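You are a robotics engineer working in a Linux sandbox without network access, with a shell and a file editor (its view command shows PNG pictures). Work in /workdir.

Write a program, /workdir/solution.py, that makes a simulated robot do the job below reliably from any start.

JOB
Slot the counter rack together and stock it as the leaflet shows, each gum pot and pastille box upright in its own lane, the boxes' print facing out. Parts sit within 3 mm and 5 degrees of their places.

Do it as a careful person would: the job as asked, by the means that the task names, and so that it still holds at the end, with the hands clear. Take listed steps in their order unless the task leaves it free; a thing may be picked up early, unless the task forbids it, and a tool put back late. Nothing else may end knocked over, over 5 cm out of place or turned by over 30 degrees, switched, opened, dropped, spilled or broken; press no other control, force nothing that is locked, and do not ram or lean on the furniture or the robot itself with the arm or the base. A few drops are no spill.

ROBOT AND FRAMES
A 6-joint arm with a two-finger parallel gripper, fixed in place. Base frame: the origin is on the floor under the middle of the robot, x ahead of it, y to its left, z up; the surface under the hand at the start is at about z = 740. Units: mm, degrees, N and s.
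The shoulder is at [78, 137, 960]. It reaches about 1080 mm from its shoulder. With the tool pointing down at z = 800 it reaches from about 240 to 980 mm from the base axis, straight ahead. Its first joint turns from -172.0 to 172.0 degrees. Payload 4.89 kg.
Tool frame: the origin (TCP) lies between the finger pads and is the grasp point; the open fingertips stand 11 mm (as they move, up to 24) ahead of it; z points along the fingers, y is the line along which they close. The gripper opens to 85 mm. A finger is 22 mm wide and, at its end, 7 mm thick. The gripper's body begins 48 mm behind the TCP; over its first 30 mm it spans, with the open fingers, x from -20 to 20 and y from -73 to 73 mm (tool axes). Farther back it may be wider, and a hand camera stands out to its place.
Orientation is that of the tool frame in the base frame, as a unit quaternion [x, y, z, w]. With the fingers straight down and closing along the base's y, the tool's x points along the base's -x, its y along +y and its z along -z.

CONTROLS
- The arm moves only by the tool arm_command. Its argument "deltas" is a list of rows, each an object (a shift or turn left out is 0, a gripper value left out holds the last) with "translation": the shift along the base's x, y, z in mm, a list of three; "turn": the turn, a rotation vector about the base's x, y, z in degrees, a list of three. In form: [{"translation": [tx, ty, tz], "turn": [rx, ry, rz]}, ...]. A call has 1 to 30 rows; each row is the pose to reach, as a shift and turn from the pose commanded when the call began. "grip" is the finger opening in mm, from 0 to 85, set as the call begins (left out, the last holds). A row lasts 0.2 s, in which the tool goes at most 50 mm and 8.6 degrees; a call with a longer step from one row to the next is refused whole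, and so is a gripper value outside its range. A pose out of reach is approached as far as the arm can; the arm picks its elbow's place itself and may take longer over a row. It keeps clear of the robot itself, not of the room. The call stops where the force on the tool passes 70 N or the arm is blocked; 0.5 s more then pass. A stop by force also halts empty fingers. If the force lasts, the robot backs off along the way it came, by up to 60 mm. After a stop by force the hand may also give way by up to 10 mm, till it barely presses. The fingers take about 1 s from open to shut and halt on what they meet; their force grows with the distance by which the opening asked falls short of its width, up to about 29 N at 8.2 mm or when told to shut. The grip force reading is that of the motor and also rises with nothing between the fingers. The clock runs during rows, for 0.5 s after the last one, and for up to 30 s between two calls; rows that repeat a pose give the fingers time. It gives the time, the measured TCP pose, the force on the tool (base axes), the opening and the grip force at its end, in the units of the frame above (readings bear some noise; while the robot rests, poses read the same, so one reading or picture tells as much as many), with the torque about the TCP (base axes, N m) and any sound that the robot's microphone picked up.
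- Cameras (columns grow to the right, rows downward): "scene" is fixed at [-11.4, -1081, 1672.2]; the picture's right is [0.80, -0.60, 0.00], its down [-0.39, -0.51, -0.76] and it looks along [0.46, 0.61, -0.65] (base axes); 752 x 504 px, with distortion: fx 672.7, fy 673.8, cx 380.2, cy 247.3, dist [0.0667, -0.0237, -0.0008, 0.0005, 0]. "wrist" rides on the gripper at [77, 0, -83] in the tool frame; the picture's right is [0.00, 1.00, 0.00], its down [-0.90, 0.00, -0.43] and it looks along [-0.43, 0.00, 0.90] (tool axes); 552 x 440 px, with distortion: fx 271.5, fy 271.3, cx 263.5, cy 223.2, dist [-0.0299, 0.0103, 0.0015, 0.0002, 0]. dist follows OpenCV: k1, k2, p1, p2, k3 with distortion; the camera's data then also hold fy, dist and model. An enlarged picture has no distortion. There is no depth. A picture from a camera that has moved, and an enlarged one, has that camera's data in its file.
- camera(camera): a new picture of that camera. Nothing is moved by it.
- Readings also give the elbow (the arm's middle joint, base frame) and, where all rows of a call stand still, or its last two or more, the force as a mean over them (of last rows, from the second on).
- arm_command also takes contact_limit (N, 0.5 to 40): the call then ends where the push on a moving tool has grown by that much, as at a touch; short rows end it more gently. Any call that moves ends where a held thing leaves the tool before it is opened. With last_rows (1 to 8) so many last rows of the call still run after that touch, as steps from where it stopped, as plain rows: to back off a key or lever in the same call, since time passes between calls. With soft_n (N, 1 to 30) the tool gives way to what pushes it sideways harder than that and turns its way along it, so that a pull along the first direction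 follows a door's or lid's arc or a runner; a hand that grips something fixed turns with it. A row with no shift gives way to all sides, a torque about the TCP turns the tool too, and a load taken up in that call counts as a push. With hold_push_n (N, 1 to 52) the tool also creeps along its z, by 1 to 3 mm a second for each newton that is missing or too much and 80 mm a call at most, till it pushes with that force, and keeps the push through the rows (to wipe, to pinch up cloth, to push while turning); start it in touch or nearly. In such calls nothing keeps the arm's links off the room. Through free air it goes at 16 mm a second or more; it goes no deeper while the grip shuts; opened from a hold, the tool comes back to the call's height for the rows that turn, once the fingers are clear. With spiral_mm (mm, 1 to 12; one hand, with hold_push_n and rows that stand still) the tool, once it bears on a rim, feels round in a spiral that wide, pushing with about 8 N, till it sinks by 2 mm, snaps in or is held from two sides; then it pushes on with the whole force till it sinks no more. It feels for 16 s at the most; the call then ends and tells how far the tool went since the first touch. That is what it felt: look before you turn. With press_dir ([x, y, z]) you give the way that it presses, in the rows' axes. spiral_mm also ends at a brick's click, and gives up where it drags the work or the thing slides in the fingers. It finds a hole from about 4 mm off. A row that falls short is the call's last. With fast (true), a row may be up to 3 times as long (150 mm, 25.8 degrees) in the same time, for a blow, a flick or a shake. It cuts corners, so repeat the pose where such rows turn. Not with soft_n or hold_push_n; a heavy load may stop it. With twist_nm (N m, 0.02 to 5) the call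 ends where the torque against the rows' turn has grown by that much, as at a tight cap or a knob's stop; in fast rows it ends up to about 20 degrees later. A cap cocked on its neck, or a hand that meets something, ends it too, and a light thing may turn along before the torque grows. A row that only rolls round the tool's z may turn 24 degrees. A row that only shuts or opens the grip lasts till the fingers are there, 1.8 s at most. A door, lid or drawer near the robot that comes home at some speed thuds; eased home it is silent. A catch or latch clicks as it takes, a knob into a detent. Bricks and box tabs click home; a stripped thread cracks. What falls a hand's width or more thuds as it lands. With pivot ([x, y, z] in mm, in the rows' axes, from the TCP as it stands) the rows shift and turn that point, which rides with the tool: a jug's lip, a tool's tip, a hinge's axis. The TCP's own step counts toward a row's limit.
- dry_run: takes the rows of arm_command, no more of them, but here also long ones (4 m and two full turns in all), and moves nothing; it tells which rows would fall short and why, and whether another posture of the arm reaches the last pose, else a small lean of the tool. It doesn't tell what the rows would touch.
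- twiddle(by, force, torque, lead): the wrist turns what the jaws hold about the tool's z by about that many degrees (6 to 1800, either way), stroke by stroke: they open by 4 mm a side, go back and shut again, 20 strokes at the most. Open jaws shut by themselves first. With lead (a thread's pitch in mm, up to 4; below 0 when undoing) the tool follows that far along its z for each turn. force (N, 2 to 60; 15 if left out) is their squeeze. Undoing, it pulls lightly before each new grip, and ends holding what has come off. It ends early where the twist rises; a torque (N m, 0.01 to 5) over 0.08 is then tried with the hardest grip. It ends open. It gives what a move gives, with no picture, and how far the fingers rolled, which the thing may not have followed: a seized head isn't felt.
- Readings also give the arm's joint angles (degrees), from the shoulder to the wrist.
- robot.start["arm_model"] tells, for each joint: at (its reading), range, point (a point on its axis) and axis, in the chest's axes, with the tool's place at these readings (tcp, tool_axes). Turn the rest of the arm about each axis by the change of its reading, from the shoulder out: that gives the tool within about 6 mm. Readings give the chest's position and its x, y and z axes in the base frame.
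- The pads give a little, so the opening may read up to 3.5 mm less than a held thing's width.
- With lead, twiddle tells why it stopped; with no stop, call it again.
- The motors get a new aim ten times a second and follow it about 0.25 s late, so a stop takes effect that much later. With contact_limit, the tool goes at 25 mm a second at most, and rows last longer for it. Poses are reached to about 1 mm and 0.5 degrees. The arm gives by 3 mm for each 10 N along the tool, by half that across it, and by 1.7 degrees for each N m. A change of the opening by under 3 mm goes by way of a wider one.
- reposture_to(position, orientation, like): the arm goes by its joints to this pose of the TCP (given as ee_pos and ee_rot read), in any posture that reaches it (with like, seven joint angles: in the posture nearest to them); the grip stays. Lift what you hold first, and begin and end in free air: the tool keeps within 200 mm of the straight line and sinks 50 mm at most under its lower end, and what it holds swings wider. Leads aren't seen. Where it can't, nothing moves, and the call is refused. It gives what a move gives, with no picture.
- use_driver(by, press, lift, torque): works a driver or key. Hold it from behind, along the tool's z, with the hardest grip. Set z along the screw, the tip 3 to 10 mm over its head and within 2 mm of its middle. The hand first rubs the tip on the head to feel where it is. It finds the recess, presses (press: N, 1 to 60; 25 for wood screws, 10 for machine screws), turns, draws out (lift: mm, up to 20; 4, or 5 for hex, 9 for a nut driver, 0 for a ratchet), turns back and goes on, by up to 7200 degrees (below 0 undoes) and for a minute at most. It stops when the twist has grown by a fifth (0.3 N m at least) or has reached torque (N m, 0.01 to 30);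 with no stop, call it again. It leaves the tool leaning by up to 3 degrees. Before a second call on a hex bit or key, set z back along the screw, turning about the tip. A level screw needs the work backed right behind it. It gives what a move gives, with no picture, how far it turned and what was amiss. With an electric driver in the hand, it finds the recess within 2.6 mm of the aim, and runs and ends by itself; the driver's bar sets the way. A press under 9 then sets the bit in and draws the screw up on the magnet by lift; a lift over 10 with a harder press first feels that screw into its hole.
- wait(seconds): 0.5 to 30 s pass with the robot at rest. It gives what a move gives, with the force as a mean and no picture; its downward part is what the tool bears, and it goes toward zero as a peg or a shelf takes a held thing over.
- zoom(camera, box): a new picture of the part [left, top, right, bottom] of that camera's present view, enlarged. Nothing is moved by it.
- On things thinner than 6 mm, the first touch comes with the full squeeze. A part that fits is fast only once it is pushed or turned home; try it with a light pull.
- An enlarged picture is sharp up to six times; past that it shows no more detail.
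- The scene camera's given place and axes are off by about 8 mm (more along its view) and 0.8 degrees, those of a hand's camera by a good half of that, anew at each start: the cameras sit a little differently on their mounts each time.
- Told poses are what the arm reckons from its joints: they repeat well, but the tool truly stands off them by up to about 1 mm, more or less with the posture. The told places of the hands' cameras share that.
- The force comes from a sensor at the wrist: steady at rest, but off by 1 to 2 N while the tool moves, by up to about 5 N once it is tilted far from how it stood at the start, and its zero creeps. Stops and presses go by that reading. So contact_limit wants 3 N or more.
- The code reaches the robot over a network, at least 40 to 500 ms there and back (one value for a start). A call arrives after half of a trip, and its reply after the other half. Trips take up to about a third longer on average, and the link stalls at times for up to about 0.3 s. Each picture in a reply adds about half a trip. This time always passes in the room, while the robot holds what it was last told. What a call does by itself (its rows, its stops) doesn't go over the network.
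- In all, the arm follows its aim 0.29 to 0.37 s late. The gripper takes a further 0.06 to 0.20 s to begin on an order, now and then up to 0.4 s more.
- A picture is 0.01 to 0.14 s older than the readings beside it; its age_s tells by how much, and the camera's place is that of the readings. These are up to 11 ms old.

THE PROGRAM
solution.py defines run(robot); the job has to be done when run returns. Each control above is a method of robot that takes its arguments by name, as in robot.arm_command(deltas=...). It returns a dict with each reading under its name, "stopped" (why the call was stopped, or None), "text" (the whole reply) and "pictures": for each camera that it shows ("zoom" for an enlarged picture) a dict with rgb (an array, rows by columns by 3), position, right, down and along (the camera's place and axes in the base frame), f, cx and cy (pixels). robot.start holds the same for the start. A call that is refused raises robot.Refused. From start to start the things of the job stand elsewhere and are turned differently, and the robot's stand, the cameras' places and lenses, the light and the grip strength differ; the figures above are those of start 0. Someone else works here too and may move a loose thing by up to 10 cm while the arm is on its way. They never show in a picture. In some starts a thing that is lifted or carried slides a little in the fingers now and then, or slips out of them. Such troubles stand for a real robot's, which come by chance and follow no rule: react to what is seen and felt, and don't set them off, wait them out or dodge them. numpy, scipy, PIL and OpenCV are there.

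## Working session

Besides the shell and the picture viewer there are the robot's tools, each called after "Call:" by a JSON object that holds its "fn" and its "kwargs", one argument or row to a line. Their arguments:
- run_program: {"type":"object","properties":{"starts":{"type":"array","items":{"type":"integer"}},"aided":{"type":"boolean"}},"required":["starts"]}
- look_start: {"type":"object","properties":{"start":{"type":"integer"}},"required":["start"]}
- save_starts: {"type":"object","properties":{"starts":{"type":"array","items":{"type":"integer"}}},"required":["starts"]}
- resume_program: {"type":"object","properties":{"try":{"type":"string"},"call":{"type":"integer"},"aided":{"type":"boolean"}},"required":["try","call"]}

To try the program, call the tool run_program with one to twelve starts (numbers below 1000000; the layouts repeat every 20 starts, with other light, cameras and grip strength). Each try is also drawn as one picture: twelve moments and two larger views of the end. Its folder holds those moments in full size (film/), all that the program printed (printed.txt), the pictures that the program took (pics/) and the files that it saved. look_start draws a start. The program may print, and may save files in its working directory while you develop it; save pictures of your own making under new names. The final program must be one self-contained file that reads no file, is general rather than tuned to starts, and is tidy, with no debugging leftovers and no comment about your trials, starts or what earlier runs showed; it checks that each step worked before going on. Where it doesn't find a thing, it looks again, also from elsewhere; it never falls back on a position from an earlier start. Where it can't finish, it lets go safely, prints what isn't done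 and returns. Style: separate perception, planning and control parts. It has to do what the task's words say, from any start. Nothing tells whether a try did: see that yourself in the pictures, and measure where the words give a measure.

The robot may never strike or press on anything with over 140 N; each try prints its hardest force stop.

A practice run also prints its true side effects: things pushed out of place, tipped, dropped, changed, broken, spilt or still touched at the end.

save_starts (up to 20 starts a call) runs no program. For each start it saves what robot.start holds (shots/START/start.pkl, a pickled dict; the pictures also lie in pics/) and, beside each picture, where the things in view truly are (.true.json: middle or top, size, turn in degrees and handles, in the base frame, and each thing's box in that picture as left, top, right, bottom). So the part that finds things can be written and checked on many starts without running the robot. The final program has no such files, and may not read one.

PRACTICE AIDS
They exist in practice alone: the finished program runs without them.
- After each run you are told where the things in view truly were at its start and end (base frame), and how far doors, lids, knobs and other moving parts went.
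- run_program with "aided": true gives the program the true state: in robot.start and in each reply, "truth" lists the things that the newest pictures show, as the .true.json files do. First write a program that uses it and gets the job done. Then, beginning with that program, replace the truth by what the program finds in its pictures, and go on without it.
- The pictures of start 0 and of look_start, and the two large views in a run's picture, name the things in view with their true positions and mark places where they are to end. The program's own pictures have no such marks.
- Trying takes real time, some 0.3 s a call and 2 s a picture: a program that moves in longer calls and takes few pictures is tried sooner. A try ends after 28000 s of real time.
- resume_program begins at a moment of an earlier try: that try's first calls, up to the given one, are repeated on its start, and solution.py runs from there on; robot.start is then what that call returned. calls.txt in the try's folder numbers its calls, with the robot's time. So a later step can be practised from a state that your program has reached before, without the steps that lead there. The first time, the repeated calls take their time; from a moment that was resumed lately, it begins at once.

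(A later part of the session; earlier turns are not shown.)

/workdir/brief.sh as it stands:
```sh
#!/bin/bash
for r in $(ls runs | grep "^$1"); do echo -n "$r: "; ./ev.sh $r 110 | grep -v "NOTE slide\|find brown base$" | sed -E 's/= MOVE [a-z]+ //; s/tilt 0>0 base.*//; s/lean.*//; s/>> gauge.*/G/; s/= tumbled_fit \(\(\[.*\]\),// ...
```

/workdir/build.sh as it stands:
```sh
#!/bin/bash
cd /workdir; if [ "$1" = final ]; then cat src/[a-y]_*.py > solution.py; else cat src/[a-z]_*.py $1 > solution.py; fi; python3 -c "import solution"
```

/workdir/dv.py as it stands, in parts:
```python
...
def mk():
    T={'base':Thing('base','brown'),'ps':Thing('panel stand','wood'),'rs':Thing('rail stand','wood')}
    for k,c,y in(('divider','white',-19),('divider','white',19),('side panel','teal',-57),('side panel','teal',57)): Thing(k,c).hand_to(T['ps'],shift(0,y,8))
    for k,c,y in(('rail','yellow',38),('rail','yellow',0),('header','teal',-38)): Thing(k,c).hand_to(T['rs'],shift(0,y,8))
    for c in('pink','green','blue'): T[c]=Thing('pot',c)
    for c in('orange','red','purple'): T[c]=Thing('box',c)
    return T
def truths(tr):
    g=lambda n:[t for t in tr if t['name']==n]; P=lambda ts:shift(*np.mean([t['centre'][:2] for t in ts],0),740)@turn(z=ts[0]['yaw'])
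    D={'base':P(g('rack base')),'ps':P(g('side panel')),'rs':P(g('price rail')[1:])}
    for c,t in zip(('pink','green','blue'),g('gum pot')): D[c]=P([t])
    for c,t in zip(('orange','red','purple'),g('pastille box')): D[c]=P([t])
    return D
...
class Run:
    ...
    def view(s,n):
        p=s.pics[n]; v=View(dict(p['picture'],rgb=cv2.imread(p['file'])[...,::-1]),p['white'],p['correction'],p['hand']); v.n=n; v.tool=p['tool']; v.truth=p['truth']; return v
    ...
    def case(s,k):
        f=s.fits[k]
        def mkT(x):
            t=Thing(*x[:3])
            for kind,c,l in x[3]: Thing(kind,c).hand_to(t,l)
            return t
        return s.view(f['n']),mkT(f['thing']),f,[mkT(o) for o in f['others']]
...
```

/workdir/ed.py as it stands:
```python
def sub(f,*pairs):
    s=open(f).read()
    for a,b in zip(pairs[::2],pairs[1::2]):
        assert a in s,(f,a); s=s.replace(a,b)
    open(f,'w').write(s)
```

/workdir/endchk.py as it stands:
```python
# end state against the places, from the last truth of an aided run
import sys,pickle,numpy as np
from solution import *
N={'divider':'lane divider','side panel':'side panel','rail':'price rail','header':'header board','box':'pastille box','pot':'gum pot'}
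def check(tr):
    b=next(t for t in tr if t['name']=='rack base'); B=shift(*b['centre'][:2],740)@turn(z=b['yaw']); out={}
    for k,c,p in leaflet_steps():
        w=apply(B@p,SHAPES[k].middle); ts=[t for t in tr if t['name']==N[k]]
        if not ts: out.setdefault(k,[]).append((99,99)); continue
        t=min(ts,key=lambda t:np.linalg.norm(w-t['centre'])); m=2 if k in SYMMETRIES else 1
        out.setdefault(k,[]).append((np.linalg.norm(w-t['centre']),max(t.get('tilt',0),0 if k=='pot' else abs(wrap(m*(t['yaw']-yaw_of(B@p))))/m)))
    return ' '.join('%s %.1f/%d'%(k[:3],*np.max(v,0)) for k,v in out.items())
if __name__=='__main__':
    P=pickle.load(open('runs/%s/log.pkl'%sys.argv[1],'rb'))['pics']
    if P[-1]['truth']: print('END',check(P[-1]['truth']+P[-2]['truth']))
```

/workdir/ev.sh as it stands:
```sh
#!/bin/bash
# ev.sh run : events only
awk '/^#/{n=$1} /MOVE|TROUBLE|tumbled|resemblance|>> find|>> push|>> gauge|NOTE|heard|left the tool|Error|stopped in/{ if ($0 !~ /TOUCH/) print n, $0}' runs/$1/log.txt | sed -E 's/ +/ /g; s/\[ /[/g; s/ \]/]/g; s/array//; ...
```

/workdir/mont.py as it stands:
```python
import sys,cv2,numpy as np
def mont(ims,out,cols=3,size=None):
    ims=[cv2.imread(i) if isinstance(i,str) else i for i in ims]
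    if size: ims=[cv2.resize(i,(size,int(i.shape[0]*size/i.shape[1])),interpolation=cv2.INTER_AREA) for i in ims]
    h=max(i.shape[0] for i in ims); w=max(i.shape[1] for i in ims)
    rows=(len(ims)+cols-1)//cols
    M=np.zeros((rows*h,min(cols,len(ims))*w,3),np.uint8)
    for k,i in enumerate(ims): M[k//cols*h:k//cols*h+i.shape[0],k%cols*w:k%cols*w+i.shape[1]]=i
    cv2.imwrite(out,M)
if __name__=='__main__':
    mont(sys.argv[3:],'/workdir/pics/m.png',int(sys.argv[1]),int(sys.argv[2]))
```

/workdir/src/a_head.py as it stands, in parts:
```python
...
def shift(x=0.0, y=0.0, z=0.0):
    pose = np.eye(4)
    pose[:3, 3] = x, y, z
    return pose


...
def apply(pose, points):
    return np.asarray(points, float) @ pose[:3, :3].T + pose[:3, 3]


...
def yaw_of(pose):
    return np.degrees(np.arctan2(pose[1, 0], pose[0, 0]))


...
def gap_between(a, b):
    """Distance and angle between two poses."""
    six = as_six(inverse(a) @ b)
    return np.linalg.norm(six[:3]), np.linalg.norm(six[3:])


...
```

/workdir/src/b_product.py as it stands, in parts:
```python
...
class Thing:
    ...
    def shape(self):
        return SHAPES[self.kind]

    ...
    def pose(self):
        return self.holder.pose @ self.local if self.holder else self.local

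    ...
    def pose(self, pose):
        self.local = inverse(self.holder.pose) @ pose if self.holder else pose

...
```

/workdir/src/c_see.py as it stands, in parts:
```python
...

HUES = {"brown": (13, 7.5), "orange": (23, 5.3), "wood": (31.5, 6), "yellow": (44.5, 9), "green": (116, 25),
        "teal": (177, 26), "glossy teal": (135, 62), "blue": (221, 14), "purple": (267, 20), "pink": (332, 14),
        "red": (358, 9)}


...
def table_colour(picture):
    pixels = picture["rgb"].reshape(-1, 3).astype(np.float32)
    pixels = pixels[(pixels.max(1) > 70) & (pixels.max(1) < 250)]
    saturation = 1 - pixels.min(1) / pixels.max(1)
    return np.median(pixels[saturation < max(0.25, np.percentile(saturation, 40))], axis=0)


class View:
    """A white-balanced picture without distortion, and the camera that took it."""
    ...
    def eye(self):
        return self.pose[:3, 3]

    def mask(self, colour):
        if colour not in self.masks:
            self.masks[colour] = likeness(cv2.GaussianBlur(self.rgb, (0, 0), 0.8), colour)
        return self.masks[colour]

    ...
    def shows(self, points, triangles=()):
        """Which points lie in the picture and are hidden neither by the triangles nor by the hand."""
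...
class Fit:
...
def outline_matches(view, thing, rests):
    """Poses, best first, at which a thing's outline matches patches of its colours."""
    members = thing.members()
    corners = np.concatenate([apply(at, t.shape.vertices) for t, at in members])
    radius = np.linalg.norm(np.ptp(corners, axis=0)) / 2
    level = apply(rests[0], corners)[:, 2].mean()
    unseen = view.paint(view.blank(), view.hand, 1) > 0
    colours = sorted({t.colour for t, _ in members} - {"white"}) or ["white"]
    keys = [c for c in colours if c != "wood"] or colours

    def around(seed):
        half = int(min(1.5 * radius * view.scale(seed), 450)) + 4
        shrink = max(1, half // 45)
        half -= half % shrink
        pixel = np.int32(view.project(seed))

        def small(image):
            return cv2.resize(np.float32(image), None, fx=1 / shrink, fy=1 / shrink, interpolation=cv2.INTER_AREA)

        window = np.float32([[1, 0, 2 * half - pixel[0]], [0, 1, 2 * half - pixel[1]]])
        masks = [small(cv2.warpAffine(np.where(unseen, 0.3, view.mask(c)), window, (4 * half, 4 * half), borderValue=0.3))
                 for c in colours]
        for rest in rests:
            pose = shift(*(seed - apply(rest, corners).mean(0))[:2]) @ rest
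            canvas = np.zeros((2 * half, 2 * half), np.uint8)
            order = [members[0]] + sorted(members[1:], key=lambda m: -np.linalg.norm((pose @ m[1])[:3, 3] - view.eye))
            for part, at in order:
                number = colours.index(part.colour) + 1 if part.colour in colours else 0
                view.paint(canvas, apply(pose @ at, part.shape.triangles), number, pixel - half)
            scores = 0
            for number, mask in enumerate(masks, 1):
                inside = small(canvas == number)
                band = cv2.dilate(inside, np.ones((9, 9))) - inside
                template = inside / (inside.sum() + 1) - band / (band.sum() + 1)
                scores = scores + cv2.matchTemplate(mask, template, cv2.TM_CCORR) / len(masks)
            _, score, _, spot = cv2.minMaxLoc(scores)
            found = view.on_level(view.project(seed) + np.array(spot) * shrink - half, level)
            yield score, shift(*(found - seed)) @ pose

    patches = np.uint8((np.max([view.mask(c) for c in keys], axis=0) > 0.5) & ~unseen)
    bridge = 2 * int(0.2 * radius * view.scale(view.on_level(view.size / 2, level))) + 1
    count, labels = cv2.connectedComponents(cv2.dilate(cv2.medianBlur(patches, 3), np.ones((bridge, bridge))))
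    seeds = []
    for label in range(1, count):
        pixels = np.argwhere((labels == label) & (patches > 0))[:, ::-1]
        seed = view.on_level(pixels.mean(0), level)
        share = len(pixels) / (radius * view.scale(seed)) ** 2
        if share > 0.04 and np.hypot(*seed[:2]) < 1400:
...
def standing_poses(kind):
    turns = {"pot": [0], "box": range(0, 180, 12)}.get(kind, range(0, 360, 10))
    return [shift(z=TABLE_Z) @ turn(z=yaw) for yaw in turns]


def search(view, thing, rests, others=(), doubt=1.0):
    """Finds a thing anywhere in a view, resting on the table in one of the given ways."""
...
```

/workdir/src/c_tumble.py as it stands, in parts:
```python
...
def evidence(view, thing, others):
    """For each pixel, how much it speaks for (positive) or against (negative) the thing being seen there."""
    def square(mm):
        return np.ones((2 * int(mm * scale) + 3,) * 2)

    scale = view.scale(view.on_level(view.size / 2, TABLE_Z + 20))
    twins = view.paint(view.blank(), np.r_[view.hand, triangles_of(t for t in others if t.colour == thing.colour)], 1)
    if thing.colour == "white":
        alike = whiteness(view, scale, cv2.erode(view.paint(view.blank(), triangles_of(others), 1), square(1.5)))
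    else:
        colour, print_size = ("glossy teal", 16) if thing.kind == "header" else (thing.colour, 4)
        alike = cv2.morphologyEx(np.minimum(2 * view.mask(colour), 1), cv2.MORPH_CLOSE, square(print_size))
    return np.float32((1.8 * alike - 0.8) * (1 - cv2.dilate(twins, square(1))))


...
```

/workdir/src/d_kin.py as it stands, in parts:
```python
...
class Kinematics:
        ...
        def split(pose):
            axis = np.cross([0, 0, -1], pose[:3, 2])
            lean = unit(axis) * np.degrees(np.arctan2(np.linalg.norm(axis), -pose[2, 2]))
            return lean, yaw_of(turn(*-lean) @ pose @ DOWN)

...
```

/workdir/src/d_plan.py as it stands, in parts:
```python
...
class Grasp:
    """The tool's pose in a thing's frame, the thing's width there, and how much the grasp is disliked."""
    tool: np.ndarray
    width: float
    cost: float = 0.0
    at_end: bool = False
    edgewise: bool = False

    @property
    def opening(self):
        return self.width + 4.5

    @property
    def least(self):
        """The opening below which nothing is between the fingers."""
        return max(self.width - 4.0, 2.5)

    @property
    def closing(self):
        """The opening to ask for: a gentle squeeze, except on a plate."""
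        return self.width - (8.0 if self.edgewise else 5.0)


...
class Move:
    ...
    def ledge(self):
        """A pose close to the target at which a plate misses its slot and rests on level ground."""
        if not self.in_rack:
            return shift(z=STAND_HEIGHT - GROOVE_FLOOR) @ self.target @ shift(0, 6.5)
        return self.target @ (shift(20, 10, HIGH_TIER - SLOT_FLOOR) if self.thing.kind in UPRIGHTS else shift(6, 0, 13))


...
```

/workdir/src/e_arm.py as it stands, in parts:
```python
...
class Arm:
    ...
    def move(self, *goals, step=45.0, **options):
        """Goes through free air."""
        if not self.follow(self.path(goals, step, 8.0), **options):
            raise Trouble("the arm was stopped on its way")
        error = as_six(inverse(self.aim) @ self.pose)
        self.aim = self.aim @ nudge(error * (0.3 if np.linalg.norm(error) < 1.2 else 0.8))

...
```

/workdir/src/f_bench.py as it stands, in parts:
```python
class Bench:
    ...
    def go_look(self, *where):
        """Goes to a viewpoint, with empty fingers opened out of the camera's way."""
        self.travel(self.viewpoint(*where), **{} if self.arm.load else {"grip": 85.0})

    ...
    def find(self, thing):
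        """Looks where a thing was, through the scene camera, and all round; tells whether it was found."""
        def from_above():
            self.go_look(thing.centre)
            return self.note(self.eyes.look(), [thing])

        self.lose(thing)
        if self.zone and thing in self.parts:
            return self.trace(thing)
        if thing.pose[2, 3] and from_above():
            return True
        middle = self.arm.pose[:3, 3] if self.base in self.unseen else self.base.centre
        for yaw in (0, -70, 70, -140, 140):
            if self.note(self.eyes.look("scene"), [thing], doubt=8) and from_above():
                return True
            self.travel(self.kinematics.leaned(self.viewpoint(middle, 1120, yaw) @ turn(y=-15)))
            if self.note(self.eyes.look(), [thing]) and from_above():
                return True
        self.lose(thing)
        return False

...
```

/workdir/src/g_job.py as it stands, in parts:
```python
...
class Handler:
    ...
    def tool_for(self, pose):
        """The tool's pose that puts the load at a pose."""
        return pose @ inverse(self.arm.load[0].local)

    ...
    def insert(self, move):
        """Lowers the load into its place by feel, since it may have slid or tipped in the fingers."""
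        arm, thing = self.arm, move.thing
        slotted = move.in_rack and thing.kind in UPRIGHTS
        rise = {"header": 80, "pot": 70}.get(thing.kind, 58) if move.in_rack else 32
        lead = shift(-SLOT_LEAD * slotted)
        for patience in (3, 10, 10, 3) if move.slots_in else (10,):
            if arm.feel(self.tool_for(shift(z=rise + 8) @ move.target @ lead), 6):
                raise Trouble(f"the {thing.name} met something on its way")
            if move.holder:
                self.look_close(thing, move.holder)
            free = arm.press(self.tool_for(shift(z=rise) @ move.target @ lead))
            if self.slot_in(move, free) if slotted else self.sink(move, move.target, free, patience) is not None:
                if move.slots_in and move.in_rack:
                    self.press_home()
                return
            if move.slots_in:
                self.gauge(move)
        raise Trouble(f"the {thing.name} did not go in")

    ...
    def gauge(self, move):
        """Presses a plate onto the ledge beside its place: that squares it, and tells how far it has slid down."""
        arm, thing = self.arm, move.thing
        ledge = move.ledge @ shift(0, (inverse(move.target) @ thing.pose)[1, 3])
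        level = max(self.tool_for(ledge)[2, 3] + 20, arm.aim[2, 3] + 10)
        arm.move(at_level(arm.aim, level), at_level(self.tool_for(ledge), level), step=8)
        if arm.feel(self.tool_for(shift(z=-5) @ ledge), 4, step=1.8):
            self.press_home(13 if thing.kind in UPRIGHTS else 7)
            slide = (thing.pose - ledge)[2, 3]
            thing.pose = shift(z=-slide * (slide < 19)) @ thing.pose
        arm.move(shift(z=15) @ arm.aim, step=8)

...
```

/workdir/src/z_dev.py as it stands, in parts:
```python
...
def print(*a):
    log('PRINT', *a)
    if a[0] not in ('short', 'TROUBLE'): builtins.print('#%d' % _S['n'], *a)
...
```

```bash
cd /workdir && python3 - <<'E'
from ed import sub
sub('src/c_see.py', '''HUES = {"brown": (13, 7.5), "orange": (23, 5.3), "wood": (31.5, 6), "yellow": (44.5, 9), "green": (116, 25),
        "teal": (177, 26), "glossy teal": (135, 62), "blue": (221, 14), "purple": (267, 20), "pink": (332, 14),
        "red": (358, 9)}
''', '''HUES = {"red": (0, 10), "brown": (13.5, 7.5), "orange": (21, 8), "pure orange": (22.6, 5.4), "wood": (31, 6.5),
        "yellow": (44, 9.7), "green": (116, 25), "teal": (178, 26), "glossy teal": (135, 62), "blue": (222, 15),
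        "purple": (268, 22), "pink": (335, 15)}
# The narrower colours by which things are told from their neighbours in a search.
DISTINCT = {"orange": "pure orange"}
''', '''        masks = [small(cv2.warpAffine(np.where(unseen, 0.3, view.mask(c)), window, (4 * half, 4 * half), borderValue=0.3))
                 for c in colours]
''', '''        masks = [small(cv2.warpAffine(np.where(unseen, 0.3, alike[c]), window, (4 * half, 4 * half), borderValue=0.3))
                 for c in colours]
''', '''    keys = [c for c in colours if c != "wood"] or colours
''', '''    keys = [c for c in colours if c != "wood"] or colours
    alike = {c: view.mask(DISTINCT.get(c, c)) for c in colours}
''', "np.max([view.mask(c) for c in keys], axis=0)", "np.max([alike[c] for c in keys], axis=0)")
sub('src/c_tumble.py', 'else (thing.colour, 4)', 'else (DISTINCT.get(thing.colour, thing.colour), 4)')
sub('src/f_bench.py', '''        def from_above():
            self.go_look(thing.centre)
''', '''        def from_above(yaw):
            self.go_look(thing.centre, 1030, yaw)
''', "if thing.pose[2, 3] and from_above():", "if thing.pose[2, 3] and from_above(0):",
'''doubt=8) and from_above():''', '''doubt=8) and from_above(yaw):''', '''[thing]) and from_above():''', '''[thing]) and from_above(yaw):''')
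sub('src/d_plan.py', '''    @property
    def ledge(self):''', '''    @property
    def rise(self):
        """A height above the target at which the thing is clear of all rims, even if it has slid in the fingers."""
        return {"header": 80, "pot": 70}.get(self.thing.kind, 58) if self.in_rack else 32

    @property
    def ledge(self):''', "else shift(6, 0, 13))", "else shift(9, 0, 13))")
sub('src/g_job.py', '''        rise = {"header": 80, "pot": 70}.get(thing.kind, 58) if move.in_rack else 32
''', '', "shift(z=rise + 8)", "shift(z=move.rise + 8)", "shift(z=rise) @ move.target @ lead", "shift(z=move.rise) @ move.target @ lead",
"        level = max(self.tool_for(ledge)[2, 3] + 20, arm.aim[2, 3] + 10)\n", "        level = self.tool_for(move.target)[2, 3] + move.rise\n",
"(slide < 19)", "(-8 < slide < 19)")
E
./build.sh; cp t18.pkl t18_old.pkl; timeout 580 python3 t18.py 2>&1 | grep -v "p15" | cut -c1-70
```

```text
(10, 'scene', 'rs', np.True_) e0.59 c0.43 {'wood': array([-4.45, -2.3 
(19, 'scene', 'orange', False) e0.00 c0.00 {'orange': array([-4.55, -1
(101, 'scene', 'green', False) e0.00 c0.00 {'green': array([-19.74,  -
(106, 'scene', 'purple', False) e0.00 c0.00 {'purple': array([-6.09, -
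(107, 'scene', 'purple', np.False_) e0.79 c0.83 {'purple': array([-5.3
(108, 'scene', 'rs', False) e0.00 c0.00 {'wood': array([-2.68,  0.54, 
(110, 'scene', 'rs', np.True_) e0.64 c0.47 {'wood': array([-3.44, -1.0
(119, 'scene', 'purple', False) e0.00 c0.00 {'purple': array([-5.91, -
(135, 'scene', 'green', np.True_) e0.49 c0.47 {'green': array([-2.15, 
(138, 'wrist', 'blue', np.False_) e0.30 c0.35 {'blue': array([-2.48, -
```

```bash
cd /workdir && python3 - <<'E'
import pickle
for a in pickle.load(open('t18_old.pkl','rb')):
    if not a[3]: print(a[:4],'e%.2f c%.2f'%a[4:6])
from dv import *
ims=[]
for i,n in ((106,'purple'),(107,'purple'),(119,'purple')):
    s=pickle.load(open(f'shots/{i}/start.pkl','rb')); p=s['pictures']['scene']; v=View(p,table_colour(p),np.eye(4)); t=mk()[n]
    D=truths(json.load(open(f'shots/{i%20}/pics/000_scene.true.json'))['things'])
    m=outline_matches(v,t,standing_poses('box')); f=search(v,t,standing_poses('box'),doubt=8); print(i,m[0][0],m[0][1][:3,3],D[n][:3,3],f.pose[:3,3],yaw_of(f.pose),yaw_of(D[n]))
E
```

```text
(10, 'scene', 'rs', False) e0.00 c0.00
(19, 'scene', 'orange', np.False_) e0.33 c0.49
(101, 'scene', 'green', False) e0.00 c0.00
(107, 'scene', 'purple', np.False_) e0.79 c0.83
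(108, 'scene', 'rs', False) e0.00 c0.00
(138, 'wrist', 'blue', np.False_) e0.30 c0.35
106 0.3802083730697632 [501.04  41.29 740.  ] [488.  53. 740.] [0. 0. 0.] 0.0 174.0
107 0.7585503458976746 [569.7  202.93 740.  ] [581. 206. 740.] [568.06 199.48 735.77] 130.03482227350648 121.0
119 0.540614664554596 [584.15  37.   740.  ] [577.  28. 740.] [0. 0. 0.] 0.0 14.999999999999998
```

```bash
cd /workdir && cat > t21.py <<'E'
# survey searches of earlier runs, again with the present code
from dv import *
from multiprocessing import Pool
def one(name):
    R=Run(name); out=[]
    for k,f in enumerate(R.fits):
        if 'spread' in f or not 0<f['n']<24 or f['thing'][0]=='base' or not 730<f['result'][2,3]<750: continue
        v,t,f,o=R.case(k)
        if not v.truth or v.eye[2]>1400: continue
        c=apply(f['result'],t.shape.middle)
        if min(np.linalg.norm(c-x['centre']) for x in v.truth)>6 or v.shows(apply(f['result'],t.shape.vertices)).mean()<=.7: continue
        g=search(v,t,standing_poses(t.kind),o); out.append((name,k,t.name,g.good and gap_between(g.pose,f['result'])[0]<3,g.edges,g.cover))
    return out
if __name__=='__main__':
    names={}
    for n in sorted(os.listdir('runs')):
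        if int(n[:3])>=17: names.setdefault(n.split('start')[1],n)
    A=sum(Pool(2).map(one,list(names.values())),[]); print(len(A))
    for a in A:
        if not a[3] or a[5]<.5: print(a[:4],'e%.2f c%.2f'%a[4:])
E
timeout 580 python3 t21.py
```

```text
238
```

```bash
cd /workdir; ./build.sh
```

```text
(no output)
```

Call:
{"fn": "run_program", "kwargs": {
  "starts": [121,122,129,131,132,133],
  "aided": true
}}

```text
start 121: the program ran to its end; ended at 796 s after 352 calls; force stops 0; side effects: none; picture: runs/034_start121/film.png
truly, at the start (base frame, mm): rack base middle [600.0, 236.0, 761.0], turned 31.0 degrees; side panel middle [496.0, 534.0, 795.0], turned 3.0 degrees; lane divider middle [500.0, 458.0, 778.0], turned 3.0 degrees; lane divider middle [498.0, 496.0, 778.0], turned 3.0 degrees; side panel middle [502.0, 420.0, 795.0], turned 3.0 degrees; price rail middle [711.0, 36.0, 762.0], turned 8.0 degrees; price rail middle [716.0, -1.0, 762.0], turned 8.0 degrees; header board middle [721.0, -39.0, 813.0], turned 8.0 degrees; gum pot middle [531.0, -262.0, 775.0], turned -45.0 degrees; gum pot middle [776.0, -268.0, 775.0], turned 61.0 degrees; gum pot middle [589.0, -154.0, 775.0], turned -115.0 degrees; pastille box middle [616.0, 575.0, 780.0], turned -155.0 degrees; pastille box middle [707.0, 502.0, 780.0], turned -73.0 degrees; pastille box middle [538.0, 654.0, 780.0], turned 89.0 degrees; grooved stand middle [716.0, -1.0, 749.0], turned -82.0 degrees; leaflet middle [895.0, 302.0, 873.0], turned -93.0 degrees
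truly, at the end (base frame, mm): rack base middle [598.0, 239.0, 761.0], turned 31.0 degrees; side panel middle [682.0, 289.0, 795.0], turned 121.0 degrees; lane divider middle [571.0, 222.0, 778.0], turned 121.0 degrees; lane divider middle [627.0, 256.0, 779.0], turned 121.0 degrees; side panel middle [515.0, 189.0, 795.0], turned 121.0 degrees; price rail middle [598.0, 240.0, 797.0], turned 31.0 degrees; price rail middle [626.0, 193.0, 772.0], turned 31.0 degrees; header board middle [572.0, 285.0, 848.0], turned 31.0 degrees; gum pot middle [557.0, 181.0, 793.0], turned 143.0 degrees; gum pot middle [613.0, 214.0, 793.0], turned -163.0 degrees; gum pot middle [669.0, 248.0, 793.0], turned 18.0 degrees; pastille box middle [529.0, 229.0, 823.0], turned 31.0 degrees; pastille box middle [585.0, 263.0, 823.0], turned -149.0 degrees; pastille box middle [641.0, 296.0, 823.0], turned 31.0 degrees; grooved stand middle [716.0, -1.0, 749.0], turned -82.0 degrees; leaflet middle [895.0, 302.0, 873.0], turned -93.0 degrees
#352 The rack is built and stocked.

start 122: the program ran to its end; ended at 847 s after 335 calls; force stops 0; side effects: none; picture: runs/034_start122/film.png
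truly, at the start (base frame, mm): rack base middle [637.0, -205.0, 761.0], turned 20.0 degrees; side panel middle [584.0, 114.0, 795.0], turned 20.0 degrees; lane divider middle [610.0, 43.0, 778.0], turned 20.0 degrees; lane divider middle [597.0, 79.0, 778.0], turned 20.0 degrees; side panel middle [624.0, 7.0, 795.0], turned 20.0 degrees; price rail middle [562.0, -384.0, 762.0], turned -3.0 degrees; price rail middle [560.0, -422.0, 762.0], turned -3.0 degrees; header board middle [558.0, -460.0, 813.0], turned -3.0 degrees; gum pot middle [677.0, -764.0, 775.0], turned 30.0 degrees; gum pot middle [693.0, -653.0, 775.0], turned -104.0 degrees; gum pot middle [606.0, -525.0, 775.0], turned 8.0 degrees; pastille box middle [864.0, 34.0, 780.0], turned -51.0 degrees; pastille box middle [710.0, 235.0, 780.0], turned -172.0 degrees; pastille box middle [844.0, -212.0, 780.0], turned 87.0 degrees; grooved stand middle [604.0, 61.0, 749.0], turned -70.0 degrees
truly, at the end (base frame, mm): rack base middle [637.0, -205.0, 761.0], turned 20.0 degrees; side panel middle [728.0, -172.0, 795.0], turned 110.0 degrees; lane divider middle [606.0, -216.0, 778.0], turned 110.0 degrees; lane divider middle [667.0, -194.0, 778.0], turned 110.0 degrees; side panel middle [545.0, -238.0, 795.0], turned 110.0 degrees; price rail middle [636.0, -204.0, 797.0], turned 20.0 degrees; price rail middle [655.0, -255.0, 772.0], turned 20.0 degrees; header board middle [618.0, -155.0, 848.0], turned 20.0 degrees; gum pot middle [586.0, -254.0, 793.0], turned -161.0 degrees; gum pot middle [646.0, -232.0, 793.0], turned 34.0 degrees; gum pot middle [707.0, -210.0, 793.0], turned 149.0 degrees; pastille box middle [566.0, -201.0, 823.0], turned -160.0 degrees; pastille box middle [627.0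, -179.0, 823.0], turned 20.0 degrees; pastille box middle [688.0, -157.0, 823.0], turned 20.0 degrees; grooved stand middle [560.0, -422.0, 749.0], turned -94.0 degrees; leaflet middle [1004.0, -270.0, 873.0], turned -94.0 degrees
#335 The rack is built and stocked.

start 129: the program ran to its end; ended at 846 s after 332 calls; force stops 0; side effects: none; picture: runs/034_start129/film.png
truly, at the start (base frame, mm): rack base middle [622.0, -328.0, 761.0], turned -168.0 degrees; side panel middle [527.0, -47.0, 795.0], turned -20.0 degrees; lane divider middle [502.0, -119.0, 778.0], turned -20.0 degrees; lane divider middle [514.0, -83.0, 778.0], turned -20.0 degrees; side panel middle [489.0, -154.0, 795.0], turned -20.0 degrees; price rail middle [715.0, -541.0, 762.0], turned -6.0 degrees; price rail middle [711.0, -579.0, 762.0], turned -6.0 degrees; header board middle [707.0, -617.0, 813.0], turned -6.0 degrees; gum pot middle [648.0, -750.0, 775.0], turned -13.0 degrees; gum pot middle [512.0, -602.0, 775.0], turned -5.0 degrees; gum pot middle [813.0, -336.0, 775.0], turned 0.0 degrees; pastille box middle [835.0, -264.0, 780.0], turned 147.0 degrees; pastille box middle [570.0, 77.0, 780.0], turned -127.0 degrees; pastille box middle [765.0, -171.0, 780.0], turned -124.0 degrees; grooved stand middle [508.0, -101.0, 749.0], turned -110.0 degrees
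truly, at the end (base frame, mm): rack base middle [622.0, -328.0, 761.0], turned -168.0 degrees; side panel middle [527.0, -349.0, 795.0], turned -78.0 degrees; lane divider middle [654.0, -321.0, 779.0], turned -78.0 degrees; lane divider middle [590.0, -335.0, 779.0], turned -78.0 degrees; side panel middle [717.0, -307.0, 795.0], turned -78.0 degrees; price rail middle [622.0, -329.0, 797.0], turned 12.0 degrees; price rail middle [611.0, -276.0, 772.0], turned 12.0 degrees; header board middle [634.0, -379.0, 848.0], turned 12.0 degrees; gum pot middle [680.0, -287.0, 793.0], turned -10.0 degrees; gum pot middle [615.0, -302.0, 793.0], turned -3.0 degrees; gum pot middle [555.0, -315.0, 793.0], turned -69.0 degrees; pastille box middle [692.0, -340.0, 823.0], turned 12.0 degrees; pastille box middle [629.0, -355.0, 823.0], turned -168.0 degrees; pastille box middle [564.0, -368.0, 823.0], turned -168.0 degrees; grooved stand middle [508.0, -100.0, 749.0], turned -110.0 degrees; leaflet middle [1005.0, -278.0, 873.0], turned -92.0 degrees
#332 The rack is built and stocked.

start 131: the program ran to its end; ended at 1117 s after 449 calls; force stops 0; side effects: none; picture: runs/034_start131/film.png
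truly, at the start (base frame, mm): rack base middle [688.0, -217.0, 761.0], turned -177.0 degrees; side panel middle [584.0, 35.0, 795.0], turned 24.0 degrees; lane divider middle [615.0, -35.0, 778.0], turned 24.0 degrees; lane divider middle [599.0, 0.0, 778.0], turned 24.0 degrees; side panel middle [631.0, -69.0, 795.0], turned 24.0 degrees; price rail middle [783.0, -410.0, 762.0], turned 31.0 degrees; price rail middle [802.0, -443.0, 762.0], turned 31.0 degrees; header board middle [822.0, -475.0, 813.0], turned 31.0 degrees; gum pot middle [662.0, -697.0, 775.0], turned 49.0 degrees; gum pot middle [786.0, -613.0, 775.0], turned -15.0 degrees; gum pot middle [602.0, -613.0, 775.0], turned -151.0 degrees; pastille box middle [903.0, 22.0, 780.0], turned 96.0 degrees; pastille box middle [748.0, 199.0, 780.0], turned -114.0 degrees; pastille box middle [909.0, -235.0, 780.0], turned -148.0 degrees
truly, at the end (base frame, mm): rack base middle [688.0, -218.0, 761.0], turned -177.0 degrees; side panel middle [591.0, -222.0, 795.0], turned -87.0 degrees; lane divider middle [720.0, -216.0, 778.0], turned -87.0 degrees; lane divider middle [656.0, -219.0, 778.0], turned -87.0 degrees; side panel middle [785.0, -213.0, 795.0], turned -87.0 degrees; price rail middle [688.0, -219.0, 797.0], turned 3.0 degrees; price rail middle [686.0, -165.0, 772.0], turned 3.0 degrees; header board middle [691.0, -270.0, 848.0], turned 3.0 degrees; gum pot middle [751.0, -185.0, 793.0], turned -31.0 degrees; gum pot middle [687.0, -189.0, 793.0], turned -32.0 degrees; gum pot middle [623.0, -192.0, 793.0], turned 160.0 degrees; pastille box middle [755.0, -241.0, 823.0], turned 3.0 degrees; pastille box middle [690.0, -245.0, 823.0], turned -177.0 degrees; pastille box middle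 [625.0, -247.0, 823.0], turned -177.0 degrees; grooved stand middle [607.0, -17.0, 749.0], turned -66.0 degrees; leaflet middle [1057.0, -292.0, 873.0], turned -89.0 degrees
#449 The rack is built and stocked.

start 132: the program ran to its end; ended at 742 s after 339 calls; force stops 0; side effects: none; picture: runs/034_start132/film.png
truly, at the start (base frame, mm): rack base middle [549.0, -240.0, 761.0], turned -95.0 degrees; side panel middle [534.0, 83.0, 795.0], turned -14.0 degrees; lane divider middle [515.0, 9.0, 778.0], turned -14.0 degrees; lane divider middle [524.0, 46.0, 778.0], turned -14.0 degrees; side panel middle [506.0, -28.0, 795.0], turned -14.0 degrees; price rail middle [719.0, -404.0, 762.0], turned 0.0 degrees; price rail middle [719.0, -442.0, 762.0], turned 0.0 degrees; header board middle [719.0, -480.0, 813.0], turned 0.0 degrees; gum pot middle [638.0, -544.0, 775.0], turned 113.0 degrees; gum pot middle [601.0, -634.0, 775.0], turned 140.0 degrees; gum pot middle [465.0, -495.0, 775.0], turned 160.0 degrees; pastille box middle [708.0, -280.0, 780.0], turned -168.0 degrees; pastille box middle [646.0, 112.0, 780.0], turned 126.0 degrees; pastille box middle [683.0, -37.0, 780.0], turned 54.0 degrees; grooved stand middle [520.0, 28.0, 749.0], turned -104.0 degrees; leaflet middle [942.0, -161.0, 873.0], turned -92.0 degrees
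truly, at the end (base frame, mm): rack base middle [550.0, -241.0, 761.0], turned -95.0 degrees; side panel middle [542.0, -338.0, 795.0], turned -5.0 degrees; lane divider middle [552.0, -208.0, 779.0], turned -5.0 degrees; lane divider middle [547.0, -273.0, 779.0], turned -5.0 degrees; side panel middle [557.0, -144.0, 795.0], turned -5.0 degrees; price rail middle [551.0, -241.0, 797.0], turned -94.0 degrees; price rail middle [497.0, -237.0, 772.0], turned -94.0 degrees; header board middle [602.0, -245.0, 848.0], turned -94.0 degrees; gum pot middle [525.0, -175.0, 793.0], turned 179.0 degrees; gum pot middle [521.0, -240.0, 793.0], turned 170.0 degrees; gum pot middle [515.0, -303.0, 793.0], turned -164.0 degrees; pastille box middle [581.0, -179.0, 823.0], turned -95.0 degrees; pastille box middle [577.0, -244.0, 823.0], turned 85.0 degrees; pastille box middle [571.0, -309.0, 823.0], turned 85.0 degrees; grooved stand middle [520.0, 27.0, 749.0], turned -104.0 degrees; grooved stand middle [719.0, -443.0, 749.0], turned -90.0 degrees
#339 The rack is built and stocked.

start 133: the program ran to its end; ended at 769 s after 348 calls; force stops 0; side effects: none; picture: runs/034_start133/film.png
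truly, at the start (base frame, mm): rack base middle [597.0, -282.0, 761.0], turned -1.0 degrees; side panel middle [451.0, -32.0, 795.0], turned 11.0 degrees; lane divider middle [466.0, -106.0, 778.0], turned 11.0 degrees; lane divider middle [458.0, -69.0, 778.0], turned 11.0 degrees; side panel middle [473.0, -144.0, 795.0], turned 11.0 degrees; price rail middle [668.0, -534.0, 762.0], turned -27.0 degrees; price rail middle [651.0, -568.0, 762.0], turned -27.0 degrees; header board middle [634.0, -602.0, 813.0], turned -27.0 degrees; gum pot middle [527.0, -766.0, 775.0], turned 163.0 degrees; gum pot middle [398.0, -585.0, 775.0], turned -118.0 degrees; gum pot middle [770.0, -349.0, 775.0], turned -173.0 degrees; pastille box middle [791.0, -261.0, 780.0], turned -40.0 degrees; pastille box middle [762.0, -26.0, 780.0], turned -144.0 degrees; pastille box middle [760.0, -171.0, 780.0], turned 164.0 degrees; grooved stand middle [462.0, -88.0, 749.0], turned -79.0 degrees
truly, at the end (base frame, mm): rack base middle [597.0, -281.0, 761.0], turned -1.0 degrees; side panel middle [695.0, -283.0, 795.0], turned 89.0 degrees; lane divider middle [565.0, -281.0, 778.0], turned 89.0 degrees; lane divider middle [630.0, -282.0, 778.0], turned 89.0 degrees; side panel middle [500.0, -279.0, 795.0], turned 89.0 degrees; price rail middle [597.0, -280.0, 797.0], turned -1.0 degrees; price rail middle [597.0, -334.0, 772.0], turned -1.0 degrees; header board middle [598.0, -228.0, 848.0], turned -1.0 degrees; gum pot middle [532.0, -309.0, 793.0], turned -19.0 degrees; gum pot middle [597.0, -310.0, 793.0], turned 20.0 degrees; gum pot middle [662.0, -311.0, 793.0], turned -63.0 degrees; pastille box middle [533.0, -253.0, 823.0], turned 179.0 degrees; pastille box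 middle [598.0, -253.0, 823.0], turned 179.0 degrees; pastille box middle [663.0, -255.0, 823.0], turned 179.0 degrees; grooved stand middle [651.0, -568.0, 749.0], turned -117.0 degrees; grooved stand middle [462.0, -88.0, 749.0], turned -79.0 degrees
#348 The rack is built and stocked.
```

```bash
cd /workdir && ./brief.sh 034
```

```text
034_start121: #16 divider |#43 divider |#64 G|#82 side panel |#106 side panel |#130 rail |#155 rail tilt 0>0 rail stand |#169 rail |#192 header |#215 box |#237 box |#259 box |#282 pot |#304 pot |#326 pot |
#0 END div 1.3/0 sid 0.6/0 rai 2.2/0 hea 1.4/0 box 1.4/0 pot 1.4/0

034_start122: #16 divider |#40 divider |#64 side panel |#88 side panel |#112 rail |#137 rail tilt 0>0 rail stand |#151 rail |#175 header |#198 box |#220 box |#243 box |#265 pot |#287 pot |#309 pot |
#0 END div 0.7/0 sid 0.7/0 rai 1.8/0 hea 0.9/0 box 0.7/0 pot 1.3/0

034_start129: #16 divider |#40 divider |#64 side panel |#88 side panel |#112 rail |#137 rail tilt 0>0 rail stand |#151 rail |#174 header |#197 box |#219 box |#241 box |#263 pot |#285 pot |#307 pot |
#0 END div 0.6/0 sid 0.8/0 rai 2.0/0 hea 1.3/0 box 1.6/0 pot 2.5/0

034_start131: #16 divider |#40 divider |#64 side panel |#74 SND|#74 TROUBLE put the teal side panel slipped out of the fingers|#74 >> find teal side panel|#84  0, 'e0.72 c0.51')|#84 side panel |#107 side panel |#131 rail |#156 rail tilt 0>0 rail stand |#170 rail |#193 header |#217 G|#235 box |#257 box |#268 SND|#268 TROUBLE put the red box slipped out of the fingers|#268 >> find red box|#278  0, 'e0.93 c0.96')|#278 box |#300 box |#322 pot |#344 pot |#366 pot |#377 SND|#377 TROUBLE put the pink pot slipped out of the fingers|#377 >> find pink pot|#387  91, 'e0.65 c0.96')|#387 pot tilt 90>90 None |#406 pot tilt 90>0 None |#424 pot |
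#0 END div 1.0/0 sid 1.2/0 rai 2.0/0 hea 1.0/0 box 1.9/0 pot 2.1/0

034_start132: #18 divider |#42 divider |#66 side panel |#90 side panel |#114 rail |#139 header tilt 0>0 panel stand |#156 rail |#181 header |#204 box |#226 box |#248 box |#270 pot |#292 pot |#314 pot |
#0 END div 1.2/1 sid 1.5/1 rai 2.0/1 hea 1.0/1 box 2.1/0 pot 3.2/0

034_start133: #18 divider |#42 divider |#66 side panel |#90 side panel |#111 G|#129 rail |#152 rail tilt 0>0 rail stand |#166 rail |#189 header |#212 box |#234 box |#256 box |#278 pot |#300 pot |#322 pot |
#0 END div 0.9/0 sid 0.6/0 rai 2.0/0 hea 0.1/0 box 0.8/0 pot 1.4/0
```

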